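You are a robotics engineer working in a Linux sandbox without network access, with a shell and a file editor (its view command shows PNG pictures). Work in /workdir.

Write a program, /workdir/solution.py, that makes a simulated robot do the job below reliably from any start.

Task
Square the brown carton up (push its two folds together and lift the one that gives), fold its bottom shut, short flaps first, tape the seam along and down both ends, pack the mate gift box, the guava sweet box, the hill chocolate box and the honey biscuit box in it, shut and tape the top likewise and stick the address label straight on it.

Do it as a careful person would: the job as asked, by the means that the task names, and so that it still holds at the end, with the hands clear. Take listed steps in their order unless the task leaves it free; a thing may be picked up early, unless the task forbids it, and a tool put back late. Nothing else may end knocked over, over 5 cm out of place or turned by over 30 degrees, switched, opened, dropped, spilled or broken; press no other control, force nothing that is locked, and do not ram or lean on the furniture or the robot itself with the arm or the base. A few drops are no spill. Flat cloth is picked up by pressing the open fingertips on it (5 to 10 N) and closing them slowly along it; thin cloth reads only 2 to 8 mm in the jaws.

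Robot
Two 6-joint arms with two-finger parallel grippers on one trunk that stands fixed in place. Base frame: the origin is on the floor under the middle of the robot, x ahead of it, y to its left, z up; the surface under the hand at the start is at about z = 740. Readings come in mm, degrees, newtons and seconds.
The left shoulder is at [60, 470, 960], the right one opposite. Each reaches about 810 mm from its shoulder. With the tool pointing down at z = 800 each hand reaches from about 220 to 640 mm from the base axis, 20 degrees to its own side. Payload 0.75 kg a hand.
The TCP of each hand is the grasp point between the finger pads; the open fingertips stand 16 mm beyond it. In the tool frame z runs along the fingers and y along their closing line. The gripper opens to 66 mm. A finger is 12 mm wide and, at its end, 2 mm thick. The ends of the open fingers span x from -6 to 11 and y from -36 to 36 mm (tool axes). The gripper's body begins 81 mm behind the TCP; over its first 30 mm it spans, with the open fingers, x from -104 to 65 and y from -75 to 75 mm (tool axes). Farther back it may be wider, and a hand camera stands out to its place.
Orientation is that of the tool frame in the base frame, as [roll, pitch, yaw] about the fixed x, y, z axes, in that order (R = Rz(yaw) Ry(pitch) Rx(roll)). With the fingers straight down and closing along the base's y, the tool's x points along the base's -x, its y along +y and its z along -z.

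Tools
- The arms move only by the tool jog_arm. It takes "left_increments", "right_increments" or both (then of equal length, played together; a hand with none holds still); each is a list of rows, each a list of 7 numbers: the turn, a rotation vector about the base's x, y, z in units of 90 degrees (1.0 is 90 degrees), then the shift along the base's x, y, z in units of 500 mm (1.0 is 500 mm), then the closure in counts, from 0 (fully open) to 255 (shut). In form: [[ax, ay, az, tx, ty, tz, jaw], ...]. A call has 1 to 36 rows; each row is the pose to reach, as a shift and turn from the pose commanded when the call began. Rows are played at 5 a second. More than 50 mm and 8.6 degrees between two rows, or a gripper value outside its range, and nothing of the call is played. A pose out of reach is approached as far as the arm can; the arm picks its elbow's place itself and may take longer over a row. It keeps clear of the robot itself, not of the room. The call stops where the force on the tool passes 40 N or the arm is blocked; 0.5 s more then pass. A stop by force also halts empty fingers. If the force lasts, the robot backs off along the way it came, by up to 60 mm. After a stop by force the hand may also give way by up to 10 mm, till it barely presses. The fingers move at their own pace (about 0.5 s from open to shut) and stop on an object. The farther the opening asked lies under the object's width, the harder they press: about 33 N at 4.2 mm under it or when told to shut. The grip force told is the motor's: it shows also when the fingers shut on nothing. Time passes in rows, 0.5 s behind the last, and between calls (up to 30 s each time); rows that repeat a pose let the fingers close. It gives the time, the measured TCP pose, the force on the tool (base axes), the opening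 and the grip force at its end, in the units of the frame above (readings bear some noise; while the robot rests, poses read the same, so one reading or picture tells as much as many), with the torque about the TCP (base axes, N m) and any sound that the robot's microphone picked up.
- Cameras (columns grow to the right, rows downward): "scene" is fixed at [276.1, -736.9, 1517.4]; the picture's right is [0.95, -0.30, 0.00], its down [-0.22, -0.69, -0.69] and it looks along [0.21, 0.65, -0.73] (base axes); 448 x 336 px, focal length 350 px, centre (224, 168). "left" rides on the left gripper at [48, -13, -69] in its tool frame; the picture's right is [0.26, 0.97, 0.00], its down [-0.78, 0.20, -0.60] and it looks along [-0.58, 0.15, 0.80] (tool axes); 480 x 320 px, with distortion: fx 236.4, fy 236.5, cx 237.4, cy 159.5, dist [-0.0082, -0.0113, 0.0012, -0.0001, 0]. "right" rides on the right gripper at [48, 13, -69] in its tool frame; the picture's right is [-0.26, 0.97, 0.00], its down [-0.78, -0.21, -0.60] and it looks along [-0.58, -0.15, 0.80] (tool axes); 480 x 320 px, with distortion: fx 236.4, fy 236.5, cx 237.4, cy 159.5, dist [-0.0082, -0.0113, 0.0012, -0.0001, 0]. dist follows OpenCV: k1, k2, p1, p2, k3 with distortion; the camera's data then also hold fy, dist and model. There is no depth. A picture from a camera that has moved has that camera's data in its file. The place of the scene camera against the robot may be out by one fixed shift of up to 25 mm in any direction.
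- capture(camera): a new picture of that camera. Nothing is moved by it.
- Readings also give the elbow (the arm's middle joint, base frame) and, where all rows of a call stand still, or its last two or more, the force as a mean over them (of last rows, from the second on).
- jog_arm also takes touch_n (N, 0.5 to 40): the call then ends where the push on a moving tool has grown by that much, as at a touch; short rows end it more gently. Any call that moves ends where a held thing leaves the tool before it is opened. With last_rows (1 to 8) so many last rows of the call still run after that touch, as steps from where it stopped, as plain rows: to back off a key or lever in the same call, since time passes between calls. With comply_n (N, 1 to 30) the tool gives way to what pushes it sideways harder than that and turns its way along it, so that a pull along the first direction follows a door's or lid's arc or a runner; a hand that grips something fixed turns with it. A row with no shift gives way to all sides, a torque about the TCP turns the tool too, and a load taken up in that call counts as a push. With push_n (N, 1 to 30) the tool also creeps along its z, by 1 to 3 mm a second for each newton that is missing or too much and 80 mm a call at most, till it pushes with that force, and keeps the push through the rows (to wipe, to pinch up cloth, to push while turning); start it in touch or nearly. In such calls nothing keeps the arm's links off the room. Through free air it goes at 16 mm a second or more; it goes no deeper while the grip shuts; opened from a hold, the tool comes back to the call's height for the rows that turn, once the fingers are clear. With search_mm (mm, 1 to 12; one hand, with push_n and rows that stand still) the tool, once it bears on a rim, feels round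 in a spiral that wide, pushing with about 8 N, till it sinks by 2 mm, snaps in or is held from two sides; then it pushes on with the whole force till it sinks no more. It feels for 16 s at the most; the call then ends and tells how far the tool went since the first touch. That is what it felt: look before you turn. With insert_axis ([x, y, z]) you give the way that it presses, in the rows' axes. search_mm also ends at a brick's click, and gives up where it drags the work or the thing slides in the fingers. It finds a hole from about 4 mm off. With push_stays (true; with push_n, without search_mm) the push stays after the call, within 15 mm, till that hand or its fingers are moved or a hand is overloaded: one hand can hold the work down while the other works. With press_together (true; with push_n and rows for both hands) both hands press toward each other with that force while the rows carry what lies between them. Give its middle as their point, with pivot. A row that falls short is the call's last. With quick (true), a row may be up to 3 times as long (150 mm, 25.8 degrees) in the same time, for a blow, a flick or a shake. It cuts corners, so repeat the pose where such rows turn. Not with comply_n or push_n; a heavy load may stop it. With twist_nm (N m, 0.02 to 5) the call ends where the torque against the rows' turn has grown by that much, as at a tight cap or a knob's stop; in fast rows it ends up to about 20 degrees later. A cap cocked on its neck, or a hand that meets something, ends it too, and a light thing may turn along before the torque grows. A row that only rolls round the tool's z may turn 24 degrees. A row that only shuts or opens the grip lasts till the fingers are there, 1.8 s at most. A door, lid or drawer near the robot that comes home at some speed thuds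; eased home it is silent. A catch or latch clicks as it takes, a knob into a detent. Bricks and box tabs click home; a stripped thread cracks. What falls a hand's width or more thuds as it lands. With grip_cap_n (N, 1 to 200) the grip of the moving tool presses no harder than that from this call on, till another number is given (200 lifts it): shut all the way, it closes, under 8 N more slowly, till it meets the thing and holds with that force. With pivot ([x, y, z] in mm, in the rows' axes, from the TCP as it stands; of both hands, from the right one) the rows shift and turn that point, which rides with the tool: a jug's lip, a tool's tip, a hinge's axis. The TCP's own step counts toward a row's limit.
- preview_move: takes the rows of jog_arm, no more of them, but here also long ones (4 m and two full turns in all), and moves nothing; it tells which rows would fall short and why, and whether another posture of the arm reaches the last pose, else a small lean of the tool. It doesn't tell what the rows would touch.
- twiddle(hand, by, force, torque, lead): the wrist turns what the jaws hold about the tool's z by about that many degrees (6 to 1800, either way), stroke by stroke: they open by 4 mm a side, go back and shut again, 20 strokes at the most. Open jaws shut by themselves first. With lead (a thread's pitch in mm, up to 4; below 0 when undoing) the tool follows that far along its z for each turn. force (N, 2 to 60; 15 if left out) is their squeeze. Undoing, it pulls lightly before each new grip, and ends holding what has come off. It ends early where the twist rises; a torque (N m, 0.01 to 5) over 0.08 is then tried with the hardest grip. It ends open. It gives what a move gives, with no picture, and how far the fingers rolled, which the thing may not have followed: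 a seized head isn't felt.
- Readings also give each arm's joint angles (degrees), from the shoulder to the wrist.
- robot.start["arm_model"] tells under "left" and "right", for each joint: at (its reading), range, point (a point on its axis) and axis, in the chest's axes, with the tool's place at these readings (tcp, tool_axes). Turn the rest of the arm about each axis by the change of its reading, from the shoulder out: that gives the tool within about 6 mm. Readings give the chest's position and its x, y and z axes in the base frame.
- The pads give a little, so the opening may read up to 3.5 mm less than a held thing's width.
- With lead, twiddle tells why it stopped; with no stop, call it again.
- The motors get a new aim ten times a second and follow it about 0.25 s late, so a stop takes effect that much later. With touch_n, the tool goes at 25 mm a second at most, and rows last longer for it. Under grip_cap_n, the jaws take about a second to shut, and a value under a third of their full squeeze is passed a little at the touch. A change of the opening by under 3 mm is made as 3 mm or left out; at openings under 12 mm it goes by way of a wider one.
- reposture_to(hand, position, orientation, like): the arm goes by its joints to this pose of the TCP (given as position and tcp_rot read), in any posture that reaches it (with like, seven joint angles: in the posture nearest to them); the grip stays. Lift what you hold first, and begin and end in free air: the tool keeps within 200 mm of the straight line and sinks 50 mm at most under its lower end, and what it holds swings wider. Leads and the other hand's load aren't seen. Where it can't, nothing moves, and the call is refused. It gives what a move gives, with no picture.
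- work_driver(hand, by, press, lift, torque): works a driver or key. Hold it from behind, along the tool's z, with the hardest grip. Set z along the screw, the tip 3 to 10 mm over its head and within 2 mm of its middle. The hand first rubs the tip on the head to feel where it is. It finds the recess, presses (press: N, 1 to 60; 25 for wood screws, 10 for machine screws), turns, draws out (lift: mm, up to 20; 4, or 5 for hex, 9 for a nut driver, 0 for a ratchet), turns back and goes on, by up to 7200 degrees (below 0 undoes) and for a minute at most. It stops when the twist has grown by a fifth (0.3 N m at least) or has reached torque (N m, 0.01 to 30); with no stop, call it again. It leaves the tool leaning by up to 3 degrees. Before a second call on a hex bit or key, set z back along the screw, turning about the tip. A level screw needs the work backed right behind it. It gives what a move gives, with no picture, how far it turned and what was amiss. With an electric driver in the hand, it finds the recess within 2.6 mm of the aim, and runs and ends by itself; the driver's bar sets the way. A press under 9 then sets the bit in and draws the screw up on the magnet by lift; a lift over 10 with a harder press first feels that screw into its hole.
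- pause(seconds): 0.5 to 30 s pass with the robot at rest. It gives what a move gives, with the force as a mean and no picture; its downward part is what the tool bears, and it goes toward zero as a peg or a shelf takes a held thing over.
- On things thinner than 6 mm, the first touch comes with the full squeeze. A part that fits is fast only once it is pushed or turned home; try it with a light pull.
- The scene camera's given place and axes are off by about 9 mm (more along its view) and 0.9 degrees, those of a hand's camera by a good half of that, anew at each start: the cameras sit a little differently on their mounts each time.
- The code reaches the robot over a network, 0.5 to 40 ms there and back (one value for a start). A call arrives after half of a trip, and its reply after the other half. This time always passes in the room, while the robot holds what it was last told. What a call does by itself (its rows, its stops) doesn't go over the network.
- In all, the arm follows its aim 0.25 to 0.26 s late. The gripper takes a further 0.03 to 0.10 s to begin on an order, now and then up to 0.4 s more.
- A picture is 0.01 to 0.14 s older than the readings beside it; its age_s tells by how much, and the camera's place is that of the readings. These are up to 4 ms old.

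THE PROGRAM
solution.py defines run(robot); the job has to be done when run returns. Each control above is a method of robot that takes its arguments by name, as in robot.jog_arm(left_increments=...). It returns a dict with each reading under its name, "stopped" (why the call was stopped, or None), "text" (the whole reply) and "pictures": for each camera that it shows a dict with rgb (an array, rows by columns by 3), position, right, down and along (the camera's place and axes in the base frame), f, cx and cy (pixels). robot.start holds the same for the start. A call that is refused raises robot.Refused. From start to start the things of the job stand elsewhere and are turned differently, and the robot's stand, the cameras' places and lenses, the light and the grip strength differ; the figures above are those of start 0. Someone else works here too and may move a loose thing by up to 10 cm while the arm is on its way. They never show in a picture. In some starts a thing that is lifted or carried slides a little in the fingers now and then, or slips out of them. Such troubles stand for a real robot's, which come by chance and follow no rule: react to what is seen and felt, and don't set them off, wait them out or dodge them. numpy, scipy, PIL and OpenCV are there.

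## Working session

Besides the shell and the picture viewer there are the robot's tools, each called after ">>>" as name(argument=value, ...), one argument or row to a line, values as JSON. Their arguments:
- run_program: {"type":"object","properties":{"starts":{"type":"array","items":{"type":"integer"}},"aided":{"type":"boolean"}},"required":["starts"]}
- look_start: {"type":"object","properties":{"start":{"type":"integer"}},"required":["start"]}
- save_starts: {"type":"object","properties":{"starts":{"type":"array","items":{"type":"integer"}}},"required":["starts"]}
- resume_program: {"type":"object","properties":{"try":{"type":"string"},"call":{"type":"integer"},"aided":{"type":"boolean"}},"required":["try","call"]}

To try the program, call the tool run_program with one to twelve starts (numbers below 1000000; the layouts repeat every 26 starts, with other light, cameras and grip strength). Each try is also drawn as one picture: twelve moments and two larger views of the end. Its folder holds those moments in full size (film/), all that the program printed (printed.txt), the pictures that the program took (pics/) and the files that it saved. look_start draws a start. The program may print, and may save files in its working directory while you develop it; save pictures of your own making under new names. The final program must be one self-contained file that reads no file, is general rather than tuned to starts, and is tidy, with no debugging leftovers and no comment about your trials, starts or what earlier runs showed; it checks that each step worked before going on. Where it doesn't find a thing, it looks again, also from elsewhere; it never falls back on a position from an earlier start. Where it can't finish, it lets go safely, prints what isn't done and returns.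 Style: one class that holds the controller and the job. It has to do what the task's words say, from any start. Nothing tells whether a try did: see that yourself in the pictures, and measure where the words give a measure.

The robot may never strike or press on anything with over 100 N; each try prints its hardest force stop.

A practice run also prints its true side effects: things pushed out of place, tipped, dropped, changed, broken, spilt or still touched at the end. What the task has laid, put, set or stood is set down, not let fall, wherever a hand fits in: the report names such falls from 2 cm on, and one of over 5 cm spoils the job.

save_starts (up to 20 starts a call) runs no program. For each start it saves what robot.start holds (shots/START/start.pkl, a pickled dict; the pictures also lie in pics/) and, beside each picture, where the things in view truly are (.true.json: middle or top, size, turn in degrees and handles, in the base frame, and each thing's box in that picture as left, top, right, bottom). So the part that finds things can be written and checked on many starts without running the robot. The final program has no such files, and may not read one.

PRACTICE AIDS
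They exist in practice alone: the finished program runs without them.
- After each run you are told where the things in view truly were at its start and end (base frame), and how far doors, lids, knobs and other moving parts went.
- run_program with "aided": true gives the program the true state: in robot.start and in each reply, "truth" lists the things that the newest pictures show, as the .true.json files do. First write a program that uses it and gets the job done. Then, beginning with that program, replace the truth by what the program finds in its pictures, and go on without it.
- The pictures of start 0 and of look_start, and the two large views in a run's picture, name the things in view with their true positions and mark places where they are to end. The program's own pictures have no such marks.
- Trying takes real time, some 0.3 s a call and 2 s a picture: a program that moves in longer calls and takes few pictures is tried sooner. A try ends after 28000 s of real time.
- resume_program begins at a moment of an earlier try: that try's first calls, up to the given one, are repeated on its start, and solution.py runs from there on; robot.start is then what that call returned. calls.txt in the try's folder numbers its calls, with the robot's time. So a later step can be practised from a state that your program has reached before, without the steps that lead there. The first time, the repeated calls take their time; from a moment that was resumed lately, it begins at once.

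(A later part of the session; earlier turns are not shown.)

```bash
cd /workdir; cat src/a_head.py src/b_move.py
```

```text
"""Makes up, packs, tapes and labels a carton with two arms.

Lengths are in mm and angles in degrees. A pose is (TCP position, tool axes, opening).
The carton's own axes are `along` its seam, toward the robot, and `across` it, toward the left.
"""
import itertools
import re
from types import SimpleNamespace

import cv2
import numpy as np
from scipy.spatial.transform import Rotation

X, Y, Z = np.eye(3)
HANDS = LEFT, RIGHT = 'left', 'right'
SIDE = {LEFT: -1, RIGHT: 1}

# The robot.
SHOULDER = {LEFT: np.array([60.0, 470, 960]), RIGHT: np.array([60.0, -470, 960])}
UPPER_ARM, ELBOW_CRANK, FOREARM, WRIST, REACH = 305.9, 11.31, 300.0, 199.7, 590.0
JOINT_LOW = np.array([-175, -104, 33, -175, -105, -175])
JOINT_HIGH = np.array([175, 70, 178, 175, 126, 175])
OPEN, FINGERTIP = 66.0, 16.0
STICTION = np.array([.2, .15, .4, .12, .12, .2])
# Spread of an arm's faults: joint zeros, place of the arm, place and turn of its camera.
FAULT_SPREAD = np.array([1, .4, .4, 3, 1.5, 3, 3, 3, 3, 3.5, 3.5, 3.5, .5, .5, .5])
EDGE_NOISE, CELL = 2.0, 4

# The things.
TABLE = 740.0
HALF_LENGTH, HALF_WIDTH, WALL, FLAP = 122.0, 87.0, 101.0, 86.0
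BOXES = {'mate gift box': ('green', (105, 55, 40)), 'guava sweet box': ('red', (90, 54, 34)),
         'hill chocolate box': ('purple', (100, 48, 26)), 'honey biscuit box': ('yellow', (85, 55, 40))}
LABEL, LABEL_HEIGHT = (114, 76), 75
HANDLE, HUB, ROLLER = np.array([-52, -17, 0.0]), np.array([37, 10.5, 0]), np.array([141.5, -50.5, 0])
GUN_HULL = np.array([(x, y, z) for x, y in ((153, -58), (60, -48), (-153, -28), (-153, -6), (-5, 45), (37, 63), (80, 45)) for z in (-29, 29)])
# Where both arms reach the carton well, as (x, y, yaw of `across`).
BOTTOM_SPOT, TURN_SPOT, PACK_SPOT, TOP_SPOT = (372, -90, 67), (375, -60, 85), (360, -25, 85), (392, -90, 67)
# For each box: its place along the seam, the tool's lean toward the robot, and where along the box it is held.
STACKS = {'mate gift box': (-52, 30, 0), 'hill chocolate box': (-52, 30, 0),
          'guava sweet box': (60, -3, -18), 'honey biscuit box': (60, -3, -18)}
# Colours as log(red / green) and log(blue / green), less those of the table.
TINTS = [('table', 0, 0), ('table', .07, -.09), ('table', -.05, .07), ('grey', .17, .22), ('grey', .1, .36),
         ('green', -.27, -.2), ('red', 1.1, .27), ('red', .75, .27), ('purple', .48, .68),
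         ('yellow', .3, -.5), ('yellow', .5, -.7), ('card', .38, -.06), ('card', .53, -.2),
         ('orange', .8, -.15), ('orange', .8, -.55)]


def vec(*parts):
    return np.array(parts, float)


def norm(v):
    return float(np.linalg.norm(v))


def unit(v):
    return v / (norm(v) + 1e-12)


def wrap(angle, period=360):
    return (angle + period / 2) % period - period / 2


def sin(angle):
    return np.sin(np.radians(angle))


def cos(angle):
    return np.cos(np.radians(angle))


def heading(yaw):
    return vec(cos(yaw), sin(yaw), 0)


def yaw_of(v):
    return np.degrees(np.arctan2(v[1], v[0]))


def turn(rotation_vector):
    return cv2.Rodrigues(np.radians(rotation_vector))[0]


def turn_of(matrix):
    return Rotation.from_matrix(matrix).as_rotvec(degrees=True)


def axes(z, x):
    """Tool axes with the fingers along z and the camera's side toward x."""
    z = unit(z)
    y = unit(np.cross(z, x))
    return np.column_stack([np.cross(y, z), y, z])


def leaning(camera_side, *leans):
    """Axes of a tool that points down and leans by each (direction, angle)."""
    return axes(-Z - sum(way * sin(angle) / cos(angle) for way, angle in leans), camera_side)


def tips_at(point, tool, opening, side=0):
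    """The pose with the fingertips' middle (or, by `side`, one fingertip) at a point."""
    return point - tool @ vec(0, side * opening / 2, FINGERTIP), tool, opening


def shifted(pose, shift=0, opening=None):
    return pose[0] + shift, pose[1], pose[2] if opening is None else opening


def backed(pose, distance, opening=None):
    return shifted(pose, -distance * pose[1][:, 2], opening)


def raised(pose):
    return shifted(backed(pose, 25), 35 * Z)


def between(a, b, share):
    return a[0] + (b[0] - a[0]) * share, turn(turn_of(b[1] @ a[1].T) * share) @ a[1], b[2]


def steps(a, b, step, swing):
    return max(norm(b[0] - a[0]) / step, norm(turn_of(b[1] @ a[1].T)) / swing)


def watching(hand, eye, target, roll=0, opening=OPEN):
    """The pose from which a hand's camera sees a target just clear of the fingertips."""
    tool = axes(target - eye, (SHOULDER[hand] - eye) * (1, 1, 0) - 400 * Z) @ turn(Z * roll) @ turn(Y * 22)
    return eye - tool @ vec(48, 13 * SIDE[hand], -69), tool, opening


def forward(hand, q):
    """TCP, tool axes and elbow at these joint angles."""
    side = SIDE[hand]
    upper = turn(Z * side * q[0]) @ turn(Y * (q[1] + ELBOW_CRANK))
    lower = upper @ turn(Y * (q[2] - ELBOW_CRANK))
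    tool = lower @ turn(Z * side * q[3]) @ turn(Y * q[4]) @ turn(Z * side * q[5])
    elbow = SHOULDER[hand] + upper[:, 2] * UPPER_ARM
    return elbow + lower[:, 2] * FOREARM + tool[:, 2] * WRIST, tool, elbow


def inverse(hand, pose, flipped=False):
    """Joint angles for a pose; the arm is stretched toward one that is out of reach."""
    side = SIDE[hand]
    wrist = pose[0] - pose[1][:, 2] * WRIST - SHOULDER[hand]
    bend = np.degrees(np.arccos(np.clip((wrist @ wrist - UPPER_ARM ** 2 - FOREARM ** 2)
                                        / (2 * UPPER_ARM * FOREARM), -1, 1)))
    lean = yaw_of((wrist[2], norm(wrist[:2]))) - yaw_of((UPPER_ARM + FOREARM * cos(bend), FOREARM * sin(bend)))
    m = (turn(Z * yaw_of(wrist)) @ turn(Y * (lean + bend))).T @ pose[1]
    roll, pitch, spin = yaw_of(m[:, 2]), np.degrees(np.arccos(np.clip(m[2, 2], -1, 1))), yaw_of((-m[2, 0], m[2, 1]))
    if flipped:
        roll, pitch, spin = wrap(roll + 180), -pitch, wrap(spin + 180)
    return vec(side * yaw_of(wrist), lean - ELBOW_CRANK, bend + ELBOW_CRANK, side * roll, pitch, side * spin)


def nudged(hand, pose, q, change):
    """A pose after a small change of its joint angles `q`."""
    (a, a_tool, _), (b, b_tool, _) = forward(hand, q), forward(hand, q + change)
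    return pose[0] + b - a, b_tool @ a_tool.T @ pose[1], pose[2]


def sag(q):
    """How far the joints give under the arm's own weight."""
    return vec(0, sin(q[1] + ELBOW_CRANK) + .43 * sin(q[1] + q[2]), .62 * sin(q[1] + q[2]), 0, 0, 0)


def leeway(hand, pose, flipped=False):
    """Degrees between a pose and the nearest joint limit; below zero it is out of reach."""
    q = inverse(hand, pose, flipped)
    spare = REACH - norm(pose[0] - pose[1][:, 2] * WRIST - SHOULDER[hand])
    return min((q - JOINT_LOW).min(), (JOINT_HIGH - q).min(), spare / 2)


def hull(opening):
    """Points on the outside of the gripper, in tool axes."""
    points = [(x * (6 + .325 * d), y * (opening / 2 + 2 + .46 * d), d)
              for d in (0, 15, 30, 50, 75) for x in (-1, 1) for y in (-1, 1)]
    points += itertools.product((-22, 22), (-75, -38, 0, 38, 75), (97, 121))
    points += itertools.product((-120, -85, -50), (-25, 25), (111, 156))
    points += itertools.product((45, 70), (-30, 30), (80, 125))
    points += itertools.product((-30, 30), (-30, 30), (160, 200, 240))
    return np.array(points) * (1, 1, -1) + Z * FINGERTIP


def block(foot, yaw, size):
    """An upright block as (middle, axes, half size)."""
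    return vec(*foot) + Z * size[2] / 2, turn(Z * yaw), vec(*size) / 2


def clearance(points, blocks):
    """Least distance from points to blocks, negative inside."""
    return min((np.abs((points - middle) @ frame) - half).max(1).min() for middle, frame, half in blocks)


def quad(corner, a, b):
    return np.array([corner, corner + a, corner + a + b, corner + b])


def plate(middle, a, b):
    return quad(middle - a / 2 - b / 2, a, b)


def faces(middle, frame, half):
    """The top and the sides of a block."""
    a, b, c = (frame * half).T
    return np.array([plate(middle + c, 2 * a, 2 * b)] + [plate(middle + s * u, 2 * v, 2 * c)
                                                         for u, v in ((a, b), (b, a)) for s in (-1, 1)])


def flat_shape(x, y, yaw):
    """The flat carton, by the middle of its left fold and the way to the right one."""
    fold, u, w = vec(x, y, TABLE), heading(yaw), heading(yaw + 90)
    sheets = (2, 170, 267, 10.5), (170, 410, 275, 13), (2, 240, 274, 3), (240, 410, 267, 6)
    return np.array([plate(fold + u * (a + b) / 2 + Z * z, u * (b - a), w * width) for a, b, width, z in sheets])


def tube_shape(x, y, yaw, angle):
    """The opened carton on its side, given like the flat one, with the angle at its right foot."""
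    u, w = heading(yaw), heading(yaw + 90)
    foot, floor, wall = vec(x, y, TABLE + 2), u * 2 * HALF_LENGTH, (u * cos(angle) + Z * sin(angle)) * 2 * HALF_WIDTH
    return np.array([plate(foot + floor / 2 + k * (wall + 2 * Z), floor, w * 275) for k in (0, 1)]
                    + [plate(foot + wall / 2 + k * floor + (4 * k - 2) * u, wall, w * 267) for k in (0, 1)])


def carton_shape(rim, x, y, yaw, shear, near, far, back, front):
    """The standing carton, with its flaps folded in by the four angles."""
    a, b, quads = heading(yaw + 90) * (HALF_LENGTH + 1.5), heading(yaw + shear) * (HALF_WIDTH + 1.5), []
    for out, side, top, angle in (a, b, rim - 4, near), (-a, b, rim - 4, far), (b, a, rim, back), (-b, a, rim, front):
        inward = unit(np.cross(np.cross(out, side), side))
        quads.append(quad(vec(x, y, TABLE) + out - side, 2 * side, Z * (top - TABLE)))
        width = side - 3 * unit(side)
        quads.append(quad(vec(x, y, top) + out - width, 2 * width, FLAP * (Z * cos(angle) + inward * sin(angle))))
    return np.array(quads)


def gun_shape(origin, frame):
    """The red parts of the tape gun: its handle and the hub of the roll."""
    rim = [HUB + 36 * heading(a) + 27 * Z for a in range(0, 360, 20)]
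    hub = [[HUB + 27 * Z, rim[k - 2], rim[k - 1], rim[k]] for k in range(0, 18, 2)]
    return np.vstack([faces(vec(-93, -17, 0), np.eye(3), vec(60, 11, 15)), hub]) @ frame.T + origin


def outline(quads, shape):
    """Points on the outline of quads in a picture, as (face, edge, share of it, outward normal)."""
    sides = np.roll(quads, -1, 1) - quads
    length = np.linalg.norm(sides, axis=2)
    counts = np.clip(length // 5, 1, 60).astype(int).ravel()
    face, edge = np.divmod(np.repeat(np.arange(len(counts)), counts), 4)
    share = np.concatenate([(np.arange(n) + .5) / n for n in counts])
    point = quads[face, edge] + share[:, None] * sides[face, edge]
    normal = sides[face, edge][:, ::-1] * (1, -1) / (length[face, edge, None] + 1e-9)

    def covered(p):
        offset = p[:, None, None] - quads
        cross = sides[..., 0] * offset[..., 1] - sides[..., 1] * offset[..., 0]
        return ((cross > 0).all(2) | (cross < 0).all(2)).any(1)

    ahead, behind = covered(point + .4 * normal), covered(point - .4 * normal)
    keep = (ahead != behind) & (point > 5).all(1) & (point < vec(shape[1], shape[0]) - 6).all(1)
    return face[keep], edge[keep], share[keep], (normal * np.where(ahead, -1, 1)[:, None])[keep]


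def sample(image, pixels):
    pixels = pixels.astype(np.float32)
    return cv2.remap(image, pixels[..., 0], pixels[..., 1], cv2.INTER_LINEAR)


class CartonJob:
    """The controller and the job. A step that cannot be done raises RuntimeError."""

    def __init__(self, robot):
        self.robot, self.now = robot, robot.start
        self.fault = {h: np.zeros(15) for h in HANDS}
        self.goal, self.lead, self.aim, self.command, self.drift = {}, {}, {}, {}, {}
        for hand in HANDS:
            self.take_up(hand, self.unsagged(hand))
        self.load = {h: np.zeros((0, 3)) for h in HANDS}
        self.table_tint = {h: vec(-.18, -.22) for h in HANDS}
        self.cells = np.stack(np.broadcast_arrays(*np.mgrid[140:800:CELL, -820:520:CELL], TABLE), -1)
        self.obstacles = {'table': block((400, 0, TABLE - 100), 0, (2000, 3000, 100)),
                          'stand': block((0, 0, 0), 0, (380, 1300, 833))}
        self.floor = self.tabletop = self.keep_free = self.flat = self.tube = self.carton = self.gun = self.gun_grip = self.label = None
        self.boxes, self.packed, self.heard, self.unsure, self.owed = {}, [], '', set(), {}

    # Moving

    def joints(self, hand):
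        return np.delete(self.now[hand + '_joint angles'], 2)

    def read(self, hand):
        """The pose that the motors tell."""
        tool = Rotation.from_euler('xyz', self.now[hand + '_tcp_rot'], degrees=True).as_matrix()
        return vec(*self.now[hand + '_position']), tool, self.now[hand + '_grip_width']

    def unsagged(self, hand):
        """The command that would hold the hand where it is."""
        return nudged(hand, self.read(hand), self.joints(hand), -sag(self.joints(hand)))

    def flipped(self, hand):
        return self.joints(hand)[4] < 0

    def corrected(self, hand, pose, sign, flipped=None):
        """Turns a motor pose into the true one (sign 1), or a true one into the motors' (sign -1)."""
        fault = sign * self.fault[hand]
        q = inverse(hand, pose, self.flipped(hand) if flipped is None else flipped)
        return shifted(nudged(hand, pose, q, fault[:6]), fault[6:9])

    def pose(self, hand):
        return self.corrected(hand, self.read(hand), 1)

    def tips(self, hand, side=0):
        position, tool, opening = self.pose(hand)
        return position + tool @ vec(0, side * opening / 2, FINGERTIP)

    def lag(self, hand):
        return self.goal[hand][0] - self.pose(hand)[0]

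    def force(self, hand):
        return vec(*self.now.get(hand + '_mean force', self.now[hand + '_force']))

    def holds(self, hand, width, play=5):
        return abs(self.read(hand)[2] + 1 - width) < play

    def take_up(self, hand, command):
        """Starts afresh from the pose that the robot holds as its command."""
        q = inverse(hand, command, self.flipped(hand))
        self.command[hand], self.aim[hand] = command, nudged(hand, command, q, sag(q))
        self.goal[hand], self.drift[hand] = self.corrected(hand, self.aim[hand], 1), (q + sag(q), np.zeros(6))
        self.drop_lead(hand)

    def commanded(self, hand, aim):
        """The pose to command so that the joints, which sag and stick, come to a motor pose."""
        q, (last, drift) = inverse(hand, aim, self.flipped(hand)), self.drift[hand]
        drift = np.clip(drift + (q - last) / .15, -1, 1)
        self.aim[hand], self.drift[hand] = aim, (q, drift)
        return nudged(hand, aim, q, (STICTION + vec(0, sag(q)[1] / 2, 0, 0, 0, 0)) * drift - sag(q))

    def send(self, rows, **options):
        """Plays rows of motor poses. Returns why it stopped: None, 'touch', 'slip' or 'jam'."""
        pace = 3 if 'quick' in options else 1
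        queue = [{h: self.commanded(h, r[min(k, len(r) - 1)]) for h, r in rows.items()} for k in range(max(map(len, rows.values())))]
        while queue:
            part, done, queue, self.owed = [self.command], [], [self.owed | row for row in queue], {}
            for k, row in enumerate(queue):
                count = 1 + int(max(steps(part[-1][h], row[h], 49 * pace, 8.4 * pace) for h in row))
                part, done = part + [{h: between(part[-1][h], row[h], (n + 1) / count) for h in row} for n in range(count)], done + [k] * count
            increments = {h + '_increments': [np.r_[turn_of(r[h][1] @ part[0][h][1].T) / 90, (r[h][0] - part[0][h][0]) / 500,
                                                    np.clip(255 * (1 - r[h][2] / OPEN), 0, 255)].tolist()
                                              for r in part[1:37]] for h in queue[0]}
            self.now = self.robot.jog_arm(**increments, **options)
            self.heard += ' '.join(re.findall('heard:.*', self.now['text']))
            why = self.now['stopped']
            if not why:
                self.command = self.command | part[:37][-1]
                queue = queue[done[36]:] if len(done) > 36 else []
                continue
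            number = re.search(r'row (\d+)', why)
            k = int(np.clip(int(number.group(1)) if number else 1, 1, len(done)))
            self.owed = {h: queue[0].get(h, self.command[h]) for h in HANDS if h not in rows}
            self.command = self.command | part[k]
            for hand in HANDS:
                self.command[hand] = shifted(self.unsagged(hand), 0, self.command[hand][2])
                self.unsure.add(hand)
            if 'held thing' in why and not any(len(self.load[h]) for h in HANDS):
                queue = queue[done[k - 1] + 1:] or queue[-1:]
                continue
            for hand in rows:
                self.take_up(hand, self.command[hand])
            return 'touch' if 'as was asked' in why else 'slip' if 'held thing' in why else 'jam'
        return None

    def move(self, ways, step=30, swing=7, hold=0, **options):
        """Takes the hands in straight lines, and together, through their lists of poses."""
        rows, last = {h: [] for h in ways}, dict(self.aim)
        for poses in zip(*ways.values()):
            aims = {h: self.corrected(h, (p[0] + self.lead[h][0], self.lead[h][1] @ p[1], p[2]), -1)
                    for h, p in zip(ways, poses)}
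            count = max(1, int(np.ceil(max(steps(last[h], aims[h], step, swing) for h in ways))))
            for h in ways:
                rows[h] += [between(last[h], aims[h], (k + 1) / count) for k in range(count)]
            last = aims
        self.goal.update({h: way[-1] for h, way in ways.items()})
        return self.send({h: r + r[-1:] * hold for h, r in rows.items()}, **options)

    def go(self, hand, *poses, **options):
        return self.move({hand: poses}, **options)

    def grip(self, hands, opening, **options):
        self.goal.update({h: shifted(self.goal[h], 0, opening) for h in hands})
        return self.send({h: [shifted(self.aim[h], 0, opening)] for h in hands}, **options)

    def correct_lead(self, hand, gain=1.0, limit=45):
        shift, twist = self.lead[hand]
        shift = shift + gain * self.lag(hand)
        miss = turn_of(self.goal[hand][1] @ self.pose(hand)[1].T)
        self.lead[hand] = unit(shift) * min(norm(shift), limit), turn(miss * (gain == 1)) @ twist

    def settle(self, hands, tolerance=2.5, tries=2):
        """Makes up for the soft joints until the hands stand at their goals."""
        for _ in range(tries):
            if max(norm(self.lag(h)) for h in hands) < tolerance:
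                return
            for h in hands:
                self.correct_lead(h)
            self.move({h: [self.goal[h]] for h in hands})

    def follow(self, ways, gain=.6, limit=30):
        """Leads the hands through poses against a load, pose by pose. Returns whether they got through."""
        for poses in zip(*ways.values()):
            stop = self.move({h: [p] for h, p in zip(ways, poses)}, step=12)
            if stop == 'jam' or max(norm(self.force(h)) for h in ways) > limit:
                return False
            for h in ways:
                self.correct_lead(h, gain)
        return True

    def drop_lead(self, *hands):
        self.lead.update({h: (np.zeros(3), np.eye(3)) for h in hands})

    def body(self, hand, pose):
        """Points on the gripper, its load and the underside of the forearm."""
        forearm = np.linspace(pose[0] - pose[1][:, 2] * WRIST, forward(hand, inverse(hand, pose))[2], 5) - 30 * Z
        return np.vstack([np.vstack([hull(pose[2]), self.load[hand]]) @ pose[1].T + pose[0], forearm])

    def blocks(self, *without):
        return [b for name, b in self.obstacles.items() if name not in without]

    def route(self, hand, start, end, opening, blocks):
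        """Joint angles along a free way between two sets of them, lifted as little as needed."""
        def lifted(q, angle):
            up = forward(hand, q - vec(0, angle, 0, 0, 0, 0))
            pose = up[0] + (forward(hand, q)[1] - up[1])[:, 2] * WRIST, forward(hand, q)[1]
            return np.clip(inverse(hand, pose, q[4] < 0), JOINT_LOW, JOINT_HIGH)

        best = None
        for rise, fall in (0, 0), (10, 0), (0, 10), (10, 10), (20, 8), (8, 20), (20, 20), (32, 15), (15, 32), (35, 35):
            knots = [start] + [lifted(q, a) for q, a in ((start, rise), (end, fall)) if a] + [end]
            way = np.vstack([start] + [np.linspace(a, b, 2 + int(np.abs(b - a).max() / 3))[1:]
                                       for a, b in zip(knots, knots[1:])])
            poses = [(*forward(hand, q)[:2], opening) for q in way]
            gaps = np.array([clearance(self.body(hand, p), blocks) for p in poses])
            gone = np.cumsum([0] + [norm(a[0] - b[0]) for a, b in zip(poses, poses[1:])])
            spare = (gaps - np.minimum(22, np.minimum(gaps[0] + gone / 8, gaps[-1] + (gone[-1] - gone) / 8))).min()
            if best is None or spare > best[0] + 2:
                best = spare, way
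            if spare > -4:
                break
        return best[1]

    def travel(self, ways, step=75, swing=16, hold=1):
        """Takes the hands quickly by their joints through lists of poses, round what is in the way."""
        rows = {}
        for hand, way in ways.items():
            blocks, flipped = self.blocks(), self.flipped(hand)
            for other in set(HANDS) - set(ways):
                position, tool, _ = self.pose(other)
                blocks.append((position + tool @ vec(-20, 0, -140), tool, vec(95, 70, 70)))
            last, poses, q = self.aim[hand], [], inverse(hand, self.aim[hand], flipped)
            for pose in way:
                if leeway(hand, pose, flipped) < -8:
                    raise RuntimeError(f'the {hand} hand does not reach {pose[0].round()}')
                route = self.route(hand, q, inverse(hand, self.corrected(hand, pose, -1), flipped), pose[2], blocks)
                fine = [(*forward(hand, a + (b - a) * k / 3)[:2], pose[2]) for a, b in zip(route, route[1:]) for k in (1, 2, 3)]
                for this, following in zip(fine, fine[1:] + [None]):
                    if following is None or steps(last, following, step, swing) > 1:
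                        poses.append(last := this)
                q = route[-1]
            rows[hand] = poses + poses[-1:] * hold
            self.goal[hand] = way[-1]
        self.drop_lead(*ways)
        stop = self.send(rows, quick=True)
        if stop == 'jam':
            raise RuntimeError('an arm was stopped on its way')
        for hand in self.unsure & set(ways) if hold and not stop else ():
            (position, tool, opening), aim, read = self.command[hand], self.aim[hand], self.read(hand)
            self.command[hand] = position + read[0] - aim[0], read[1] @ aim[1].T @ tool, opening
            self.unsure.remove(hand)
        return stop

    def repose(self, hand, pose, flipped):
        """Goes to a pose in free air, with the wrist bent the other way if need be."""
        if flipped == self.flipped(hand):
            self.travel({hand: [pose]})
            return
        aim = shifted(self.corrected(hand, pose, -1, flipped), 0, self.aim[hand][2])
        self.now = self.robot.reposture_to(
            hand=hand, position=aim[0].tolist(), like=np.insert(inverse(hand, aim, flipped), 2, 0).tolist(),
            orientation=Rotation.from_matrix(aim[1]).as_euler('xyz', degrees=True).tolist())
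        if self.now['stopped']:
            raise RuntimeError('an arm was stopped on its way')
        self.take_up(hand, aim)
        self.unsure.discard(hand)
        self.owed.pop(hand, None)

    def resting(self, hand):
        return watching(hand, vec(300, -SIDE[hand] * 330 - 70, 1180), vec(345, -90, 845))
```

```bash
cd /workdir; cat src/c_see.py src/d_start.py
```

```text
    # Seeing

    def look(self, hand):
        """A picture from a hand's camera, with a mask for each colour."""
        reply = self.robot.capture(camera=hand)
        return self.view_of(hand, reply['pictures'][hand], self.joints(hand), self.read(hand))

    def view_of(self, hand, shot, joints, pose):
        lens = np.array([[shot['f'], 0, shot['cx']], [0, shot.get('fy', shot['f']), shot['cy']], [0, 0, 1]])
        rgb = cv2.undistort(shot['rgb'], lens, vec(*shot.get('dist', [0] * 5))).astype(np.float32)
        view = SimpleNamespace(hand=hand, lens=lens, rgb=rgb, joints=joints, eye=vec(*shot['position']),
                               axes=np.column_stack([shot['right'], shot['down'], shot['along']]))
        fingers = np.zeros(rgb.shape[:2], np.uint8)
        for side in (-1, 1):
            corners = [vec(x * (8 + .325 * d), side * (pose[2] / 2 - 2 + y * (6 + .46 * d)), FINGERTIP + 2 - d)
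                       for d in (0, 72) for x in (-1, 1) for y in (0, 1)]
            pixels = self.project(view, corners @ pose[1].T + pose[0], np.zeros(15))
            cv2.fillConvexPoly(fingers, cv2.convexHull(pixels.astype(np.int32)), 1)
        scene = rgb[..., 1][(fingers == 0) & (rgb.min(2) < 190)]
        smooth = cv2.GaussianBlur(rgb, (0, 0), .7) * np.float32(np.clip(105 / np.median(scene), 1, 2.5))
        light = np.log(smooth + 8)
        tint = light[..., ::2] - light[..., 1:2]
        table = (np.abs(tint - self.table_tint[hand]).max(2) < .13) & (tint.max(2) < -.06) & (smooth[..., 1] > 50)
        if table.mean() > .05:
            self.table_tint[hand] = np.median(tint[table], 0)
        tint = tint - self.table_tint[hand].astype(np.float32)
        nearest = np.argmin([(tint[..., 0] - r) ** 2 + (tint[..., 1] - b) ** 2 for _, r, b in TINTS], 0)
        names = [name for name, _, _ in TINTS]
        nearest[(smooth.max(2) < 13) | (fingers > 0) & (smooth.max(2) < 90)] = names.index('grey')
        masks = {name: (np.array(names) == name)[nearest].astype(np.float32) for name in set(names)}
        masks['white'] = masks['grey'] * (smooth.min(2) > 150)
        masks['hidden'] = cv2.morphologyEx(masks['grey'] - masks['white'], cv2.MORPH_OPEN, np.ones((4, 4)))
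        for name, size in ('card', 5), ('white', 7), ('red', 7), ('purple', 7), ('yellow', 7), ('green', 11):
            solid = cv2.medianBlur(masks[name], 3)
            masks[name] = cv2.morphologyEx(solid, cv2.MORPH_CLOSE, cv2.getStructuringElement(cv2.MORPH_ELLIPSE, (size, size)))
        view.masks = masks
        return view

    def camera(self, view, fault=None):
        """The true place and axes of the camera that took a view."""
        fault = self.fault[view.hand] if fault is None else fault
        read, tool, _ = forward(view.hand, view.joints)
        true, true_tool, _ = forward(view.hand, view.joints + fault[:6])
        eye = true + fault[6:9] + true_tool @ ((view.eye - read) @ tool + fault[9:12])
        return eye, true_tool @ tool.T @ view.axes @ turn(fault[12:])

    def project(self, view, points, fault=None):
        eye, frame = self.camera(view, fault)
        rays = (points - eye) @ frame @ view.lens.T
        return rays[..., :2] / np.maximum(rays[..., 2:], 1)

    def floor_map(self, views, colour, height):
        """Per cell of the table: 1 where the views show the colour at that height, -1 where another, 0 if hidden."""
        votes, weights = 0, 1e-3
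        for view in views:
            pixels = self.project(view, self.cells + Z * height)
            rays = self.cells + Z * height - view.eye
            seen = sample(1 - view.masks['hidden'] * (.7 if colour == 'white' else 1), pixels)
            seen = seen * (rays[..., 2] ** 2 / (rays ** 2).sum(2)) ** 2
            votes, weights = votes + seen * (2 * sample(view.masks[colour], pixels) - 1), weights + seen
        return (votes / (weights + .05)).astype(np.float32)

    def scan(self, views, colour, height, size, yaws, allowed=True):
        """Where a level rectangle of a colour fits best, as (x, y, yaw) and a score up to 1."""
        chart, best = self.floor_map(views, colour, height), (None, -1)
        half = int(np.hypot(*size) / 2 / CELL) + 6
        grid = np.stack(np.mgrid[-half:half + 1, -half:half + 1], -1) * CELL
        for yaw in yaws:
            out = (np.abs(grid @ turn(Z * yaw)[:2, :2]) - vec(*size) / 2).max(2)
            inner, rim = out < 0, (out > 3) & (out < 22)
            score = cv2.filter2D(chart, -1, (.6 * inner / inner.sum() - .4 * rim / rim.sum()).astype(np.float32),
                                 borderType=cv2.BORDER_CONSTANT) * allowed
            if score.max() > best[1]:
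                best = vec(*self.cells[np.unravel_index(score.argmax(), score.shape)][:2], yaw), score.max()
        return best

    def cover(self, views, shape, guess, strides):
        """Shifts a model of card until its silhouettes cover the card in the views."""
        charts = [cv2.resize(2 * v.masks['card'] - 1 + v.masks['hidden'], None, fx=.25, fy=.25, interpolation=cv2.INTER_AREA)
                  for v in views]

        def score(values):
            total = 0
            for view, chart in zip(views, charts):
                silhouette = np.zeros(chart.shape, np.uint8)
                for corners in np.clip(self.project(view, shape(values)) * 2, -8000, 8000).astype(np.int32):
                    cv2.fillConvexPoly(silhouette, corners, 1, shift=3)
                total += (chart * silhouette).sum()
            return total

        best = vec(*guess)
        for scale, stride in itertools.product((4, 4, 4, 2, 2, 1, 1), np.diag(strides)[np.nonzero(strides)]):
            best = max((best, best + stride * scale, best - stride * scale), key=score)
        return best

    def edges(self, view, colour, quads, reach):
        """Seeks the colour's edge across the model's outline: which points, their normals and where it was found."""
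        face, edge, share, normal = outline(self.project(view, quads), view.rgb.shape)
        if not len(face):
            return None
        start = self.project(view, quads[face, edge] * (1 - share[:, None]) + quads[face, (edge + 1) % 4] * share[:, None])
        steps = np.arange(-reach - 4, reach + 4.1, .5)
        lines = start[:, None] + steps[:, None] * normal[:, None]
        total = np.cumsum(sample(view.masks[colour], lines), 1)
        fall, where = (2 * total[:, 8:-8] - total[:, :-16] - total[:, 16:]) / 8, steps[8:-8] + .25
        best = np.argmax(fall - .25 * np.abs(where) / reach, 1)
        shades = sample(view.rgb, lines)
        slope = np.linalg.norm(shades[:, 2:] - shades[:, :-2], axis=2) ** 3 * (np.abs(steps[1:-1] - where[best, None]) < 1.8)
        found = start + normal * (slope @ steps[1:-1] / (slope.sum(1) + 1e-9))[:, None]
        shown = 1 - view.masks['hidden'] * (colour != 'white')
        good = (fall.max(1) > .55) & (sample(shown, (found + 4 * normal)[None])[0] > .5)
        open_view = sample(shown, (start + 4 * normal)[None])[0] > .5
        return SimpleNamespace(view=view, face=face[good], edge=edge[good], share=share[good, None],
                               normal=normal[good], found=found[good], expected=(open_view | good).sum())

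    def fit(self, views, model, guess, spread, reaches=(14, 8, 4, 3), calibrate=False):
        """Fits a model, which gives (colour, quads) pairs, to the outlines in the views.

        With `calibrate` the arms' faults are fitted along with it. Returns the values, their
        uncertainty, and the share of the outline in view that agrees."""
        n = len(guess)
        prior, spread = vec(*guess), vec(*spread)
        values = prior.copy()
        if calibrate:
            prior, spread = np.r_[prior, np.zeros(30)], np.r_[spread, FAULT_SPREAD, FAULT_SPREAD]
            values = np.r_[values, self.fault[LEFT], self.fault[RIGHT]]

        def faults(v):
            return dict(zip(HANDS, v[n:].reshape(2, -1))) if calibrate else self.fault

        def misses(v):
            parts, fault, out = model(v[:n]), faults(v), []
            for k, m in marks:
                quads = parts[k][1]
                points = quads[m.face, m.edge] * (1 - m.share) + quads[m.face, (m.edge + 1) % 4] * m.share
                out.append(((self.project(m.view, points, fault[m.view.hand]) - m.found) * m.normal).sum(1))
            return np.concatenate(out)

        for reach in reaches:
            marks = [(k, self.edges(view, colour, quads, reach))
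                     for view in views for k, (colour, quads) in enumerate(model(values[:n]))]
            marks = [(k, m) for k, m in marks if m]
            if sum(len(m.face) for _, m in marks) < 8:
                return values[:n], spread[:n], 0
            miss = left = misses(values)
            slope = np.array([misses(values + step) - miss for step in np.eye(len(values)) * .02]).T / .02
            for scale in (reach, reach / 2, reach / 4, reach / 4):
                weighted = slope.T / (1 + (left / scale) ** 2) / EDGE_NOISE ** 2
                information = weighted @ slope + np.diag(spread ** -2.0)
                step = -np.linalg.solve(information, weighted @ miss + (values - prior) / spread ** 2)
                left = miss + slope @ step
            values = values + step
            self.fault = faults(values)
        agree = (np.abs(left) < 2).sum() / sum(m.expected for _, m in marks)
        return values[:n], np.sqrt(np.diag(np.linalg.inv(information)))[:n], agree

    # Finding the things

    def survey(self):
        """Finds everything on the table, and learns from these pictures how the arms' readings err."""
        stations = {LEFT: [((290, 260, 1200), (430, 130), 0), ((300, 90, 1120), (400, -110), 60),
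                           ((440, 200, 1110), (430, -20), -55), ((330, 330, 1130), (430, 260), -20)],
                    RIGHT: [((290, -340, 1220), (430, -270), 0), ((400, -480, 1130), (410, -300), 55),
                            ((330, -190, 1130), (410, -230), -60), ((370, -540, 1130), (460, -520), 10)]}
        views = []
        for station in zip(*stations.values()):
            self.travel({h: [watching(h, vec(*eye), vec(*target, TABLE), roll)]
                         for h, (eye, target, roll) in zip(HANDS, station)})
            views += [self.look(h) for h in HANDS]
        self.study(views)

    def study(self, views):
        x, y = self.cells[..., 0], self.cells[..., 1]
        place, score = self.scan(views[1::2], 'card', 10, (410, 270), range(-135, -44, 5), x > 220)
        if score < .3:
            raise RuntimeError('the flat carton is not to be seen')
        guess = place - 205 * heading(place[2])
        self.flat, _, agree = self.fit(views, lambda v: [('card', flat_shape(*v))], guess, (50, 50, 10),
                                       (32, 20, 12, 6, 4), calibrate=True)
        if agree < .5:
            raise RuntimeError('the flat carton does not look as it should')
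        table = cv2.morphologyEx((self.floor_map(views, 'table', 0) > .3).astype(np.uint8), cv2.MORPH_OPEN, np.ones((7, 7)))
        self.tabletop = cv2.fillConvexPoly(np.zeros_like(table), cv2.convexHull(cv2.findNonZero(table)), 1) > 0
        found = {name: self.seek_box(name, views, y > place[1]) for name in BOXES}
        found = {name: box for name, box in found.items() if box is not None}

        def model(v):
            return [('card', flat_shape(*v[:3]))] + [(BOXES[name][0], faces(*block((*w[:2], TABLE), w[2], BOXES[name][1])))
                                                     for name, w in zip(found, v[3:].reshape(-1, 3))]

        guess = np.r_[self.flat, np.ravel([(*box.foot[:2], box.yaw) for box in found.values()])]
        values = self.fit(views, model, guess, (50, 50, 10) * (len(found) + 1), (6, 4, 3), calibrate=True)[0]
        self.flat = values[:3]
        for name, w in zip(found, values[3:].reshape(-1, 3)):
            self.note_box(name, SimpleNamespace(foot=vec(*w[:2], TABLE), yaw=w[2], size=BOXES[name][1]))
        self.seek_label(views)
        self.seek_gun(views, y < place[1])
        self.floor = self.floor_map(views, 'table', 0) > 0
        for box in found.values():
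            self.floor |= np.hypot(x - box.foot[0], y - box.foot[1]) < 75
        self.floor &= self.tabletop
        self.keep_free = self.body(LEFT, self.at_folds(*self.flat_spot(-90))[LEFT])
        self.goal = {h: self.corrected(h, self.aim[h], 1) for h in HANDS}

    def seek_box(self, name, views, region=True, expected=None):
        """Looks for a box on the table: where it is expected, else anywhere, lying flat or on its side."""
        colour, (length, width, height) = BOXES[name]
        best = None, .62
        tries = [(expected.size, 0, (*expected.foot[:2], expected.yaw))] if expected else []
        for size, handicap, place in tries + [((length, width, height), 0, None), ((length, height, width), .12, None)]:
            if place is None:
                place, score = self.scan(views, colour, size[2], size[:2], range(0, 180, 10), self.tabletop & region)
                if score < .4:
                    continue
            values, doubt, agree = self.fit(views, lambda v: [(colour, faces(*block(v[:3], v[3], size)))],
                                            (*place[:2], TABLE, place[2]), (20, 20, 1.5, 10))
            if agree - handicap > best[1] and doubt[:2].max() < 6:
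                best = SimpleNamespace(foot=vec(*values[:2], TABLE), yaw=values[3], size=size), agree - handicap
            if best[1] > .8:
                break
        return best[0]

    def note_box(self, name, box):
        self.boxes[name], self.obstacles[name] = box, block(box.foot, box.yaw, box.size)

    def see_boxes(self, views):
        """Notes the boxes that have been moved since they were last seen."""
        for name in set(self.boxes) - set(self.packed):
            box = self.seek_box(name, views, self.cells[..., 1] > -200, self.boxes[name])
            if box and norm(box.foot - self.boxes[name].foot) > 12:
                self.note_box(name, box)

    def seek_label(self, views):
        """Looks for the label on its feeder; its yaw points from its free end into the feeder."""
        place, score = self.scan(views, 'white', LABEL_HEIGHT, LABEL, range(-60, 61, 6),
                                 self.tabletop & (self.cells[..., 1] > self.flat[1] - 60))
        if score < .4:
            return False
        self.label = self.fit(views, lambda v: [('white', faces(*block((*v[:2], TABLE), v[2], (*LABEL, LABEL_HEIGHT)))[:1])],
                              place, (20, 20, 10), (8, 4, 3))[0]
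        self.note_label()
        return True

    def note_label(self):
        foot, yaw = vec(*self.label[:2], TABLE), self.label[2]
        self.obstacles['feeder'] = block(foot + 26 * heading(yaw), yaw, (122, 120, LABEL_HEIGHT + 1))
        self.obstacles['label'] = block(foot + (LABEL_HEIGHT - 4) * Z, yaw, (*LABEL, 8))

    def seek_gun(self, views, region=True):
        """Looks for the tape gun on the table, by the red of its handle and hub."""
        handle, score = self.scan(views, 'red', 42, (116, 24), range(-90, 90, 6), self.tabletop & region)
        if score < .35:
            return False
        fits = []
        for yaw in handle[2], handle[2] + 180:
            guess = vec(*handle[:2], yaw) + turn(Z * yaw) @ vec(93, 17, 0)
            fits.append(self.fit(views, lambda v: [('red', gun_shape(vec(*v[:2], TABLE + 29), turn(Z * v[2])))],
                                 guess, (25, 25, 10), (16, 8, 4, 3)))
        values, _, agree = max(fits, key=lambda fit: fit[2])
        if agree < .55:
            return False
        self.gun = values
        self.obstacles['gun'] = block((*values[:2], TABLE), values[2], (307, 125, 58))
        return True

    def search(self, hand, what, seek, near):
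        """Looks from further and further places round `near` until seek(views) succeeds."""
        views = []
        for offset in (0, 0), (0, 160), (0, -160), (130, 0), (-110, 0):
            target = vec(*(near[:2] + offset), TABLE)
            toward = unit((SHOULDER[hand] - target) * (1, 1, 0))
            poses = [watching(hand, target + toward * back + Z * 400, target) for back in range(40, 400, 40)]
            poses = [p for p in poses if leeway(hand, p) > 5]
            if poses:
                self.repose(hand, poses[0], False)
                views.append(self.look(hand))
                if seek(views):
                    return
        raise RuntimeError(f'the {what} is not to be seen')

    # The boxes

    def box_grip(self, box, end, lean, offset=0, tilt=0):
        """The open jaws astride a box, with the camera toward one of its ends."""
        way = heading(box.yaw) * end
        height = max(box.size[2] - 18, 6 + OPEN / 2 * sin(abs(tilt)))
        return tips_at(box.foot + way * offset + Z * height, turn(way * tilt) @ leaning(way, (way, lean)), OPEN)

    def free_grip(self, hand, blocks, *grip, tilts=(0, 9, -9, 17, -17)):
        """Such a grip that the hand can reach, tilted sideways as little as it must be; else None."""
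        for tilt in tilts:
            pose = self.box_grip(*grip, tilt)
            if (all(leeway(hand, p) > 3 for p in (pose, backed(pose, 50), raised(pose)))
                    and all(clearance(self.body(hand, p), blocks) > 4 for p in (pose, backed(pose, 50)))):
                return pose
        return None

    def packing_ends(self, name, box):
        """The ends of a box with which the left hand can take it as it must for packing."""
        blocks = self.blocks(name, 'table', 'carton') + [block((*PACK_SPOT[:2], TABLE), PACK_SPOT[2], (200, 265, 195))]
        return [end for end in (1, -1) if self.free_grip(LEFT, blocks, box, end, *STACKS[name][1:])]

    def well_placed(self, name, box):
        shape = block(box.foot, box.yaw, box.size)
        return (faces(*shape)[..., 1].min() > max(105, self.flat[1] + 60) and clearance(self.keep_free, [shape]) > 14
                and bool(self.packing_ends(name, box)))

    def parking_plan(self, name, hand, suits, span):
        """A grip on a box, a free spot in a span of y that suits it, and the pose there."""
        box, blocks = self.boxes[name], self.blocks(name, 'table')
        grips = [(end, lean) for lean in (0, 15, -15, 28, -25, 38) for end in (1, -1)
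                 if self.free_grip(hand, blocks, box, end, lean, 0)][:3]
        rim = np.array([(a, b, 0) for a in np.linspace(-.5, .5, 5) for b in (-.5, 0, .5)]) * box.size
        floor = cv2.erode(self.floor.astype(np.uint8), np.ones((7, 7)))
        spots = sorted(itertools.product(range(240, 640, 15), range(*span, 15), range(0, 180, 15)),
                       key=lambda s: s[1] + .5 * abs(s[0] - 340) + .4 * abs(s[2] - 90))
        for gap, (x, y, yaw) in itertools.product((34, 24), spots if grips else ()):
            points = rim @ turn(Z * yaw).T + (x, y, TABLE + 10)
            cells = np.round((points - self.cells[0, 0])[:, :2] / CELL).astype(int)
            if (norm(vec(x, y, 0) - SHOULDER[hand] * (1, 1, 0)) > 720 or clearance(points, blocks) < gap
                    or not floor[tuple(np.minimum(cells, np.array(floor.shape) - 1).T)].all()):
                continue
            spot = SimpleNamespace(foot=vec(x, y, TABLE), yaw=yaw, size=box.size)
            for (end, lean), way in itertools.product(grips, (1, -1)) if suits(spot) else ():
                if place := self.free_grip(hand, blocks, spot, way, lean, 0, tilts=[0] if hand == LEFT else (0, 12, -12)):
                    return end, lean, spot, shifted(place, 0, 0)
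        return None

    def find_box(self, name, hand=LEFT):
        def seek(views):
            box = self.seek_box(name, views, self.cells[..., 1] > -330)
            if box:
                self.note_box(name, box)
            return box

        self.search(hand, name, seek, self.boxes[name].foot if name in self.boxes else vec(400, 150, TABLE))

    def take_box(self, hand, name, end, lean, offset=0):
        """Looks closely at a box and grips it. Returns False if it has to be planned anew."""
        box, blocks = self.boxes[name], self.blocks(name, 'table')
        grip = self.free_grip(hand, blocks, box, end, lean, offset) or self.box_grip(box, end, lean, offset)
        stations = [shifted(backed(grip, back), grip[1][:, 0] * aside + up * Z) for back, aside, up in ((105, 22, 0), (75, 0, 0), (40, 0, 45))]
        self.travel({hand: [max(stations, key=lambda p: min(leeway(hand, p), clearance(self.body(hand, p), blocks) - 5, 3))]})
        seen = self.seek_box(name, [self.look(hand)], np.linalg.norm(self.cells - box.foot, axis=2) < 150, box)
        if not seen:
            self.find_box(name, hand)
            return False
        seen.yaw = box.yaw + wrap(seen.yaw - box.yaw, 180)
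        self.note_box(name, seen)
        if norm(seen.foot - box.foot) > 14 or abs(seen.yaw - box.yaw) > 10 or seen.size != box.size:
            return False
        twist = turn(Z * (seen.yaw - box.yaw))
        grip = seen.foot + twist @ (grip[0] - box.foot), twist @ grip[1], OPEN
        self.go(hand, backed(grip, 36))
        self.settle([hand])
        self.go(hand, grip, step=15)
        if self.lag(hand) @ grip[1][:, 2] < 9:
            self.grip([hand], 0, grip_cap_n=14)
            if self.holds(hand, box.size[1]):
                upright = self.box_grip(seen, end, lean, offset)
                corners = faces(*self.obstacles.pop(name)).reshape(-1, 3)
                self.load[hand] = (corners - upright[0]) @ upright[1]
                return True
        self.go(hand, grip, backed(grip, 70), step=20, grip_cap_n=200)
        return False

    def carried(self, hand, name, stop):
        """Whether the box is still in the hand; if not, it is looked for where it fell."""
        if not stop and self.holds(hand, self.boxes[name].size[1]):
            return True
        self.load[hand] = np.zeros((0, 3))
        self.boxes[name].foot = vec(*self.tips(hand)[:2], TABLE)
        self.go(hand, backed(self.goal[hand], 40, OPEN), grip_cap_n=200)
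        self.find_box(name, hand)
        return False

    def put_box(self, hand):
        self.grip([hand], OPEN, grip_cap_n=200)
        self.load[hand] = np.zeros((0, 3))

    def park(self, name, relay):
        """Tries to move a box out of the carton's way or, as a relay, to where the left hand reaches it well.

        Returns False if there is no way to."""
        def handy(spot):
            return any(self.free_grip(LEFT, self.blocks(name, 'table'), spot, end, 0, 0) for end in (1, -1))

        hand = RIGHT if relay else LEFT
        plan = (self.parking_plan(name, hand, handy, (-90, 200)) if relay else
                self.parking_plan(name, hand, lambda spot: self.well_placed(name, spot), (150, 460)))
        if not plan:
            return False
        end, lean, spot, place = plan
        other = LEFT if relay else RIGHT
        if relay or self.goal[RIGHT][0][1] > -250:
            self.travel({other: [shifted(self.resting(other), -SIDE[other] * 120 * Y)]})
        if self.take_box(hand, name, end, lean):
            stop = self.travel({hand: [raised(self.goal[hand]), raised(place)]}, step=55, swing=14, hold=0)
            if self.carried(hand, name, stop) and self.carried(hand, name, self.go(hand, shifted(place, -2 * Z), step=20)):
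                self.put_box(hand)
                self.go(hand, backed(place, 60, OPEN))
                self.note_box(name, spot)
        return True

    def make_room(self):
        """Moves the boxes that lie where the carton will be worked on; returns whether there were any to move."""
        for name in BOXES:
            if name not in self.boxes:
                self.find_box(name)
        for moves in range(14):
            astray = sorted((n for n in BOXES if not self.well_placed(n, self.boxes[n])), key=lambda n: -self.boxes[n].foot[1])
            if not any(self.park(name, relay) for relay in (False, True) for name in astray):
                break
        if min(box.foot[1] for box in self.boxes.values()) < 120:
            raise RuntimeError('a box is in the way and cannot be moved')
        return moves > 0
```

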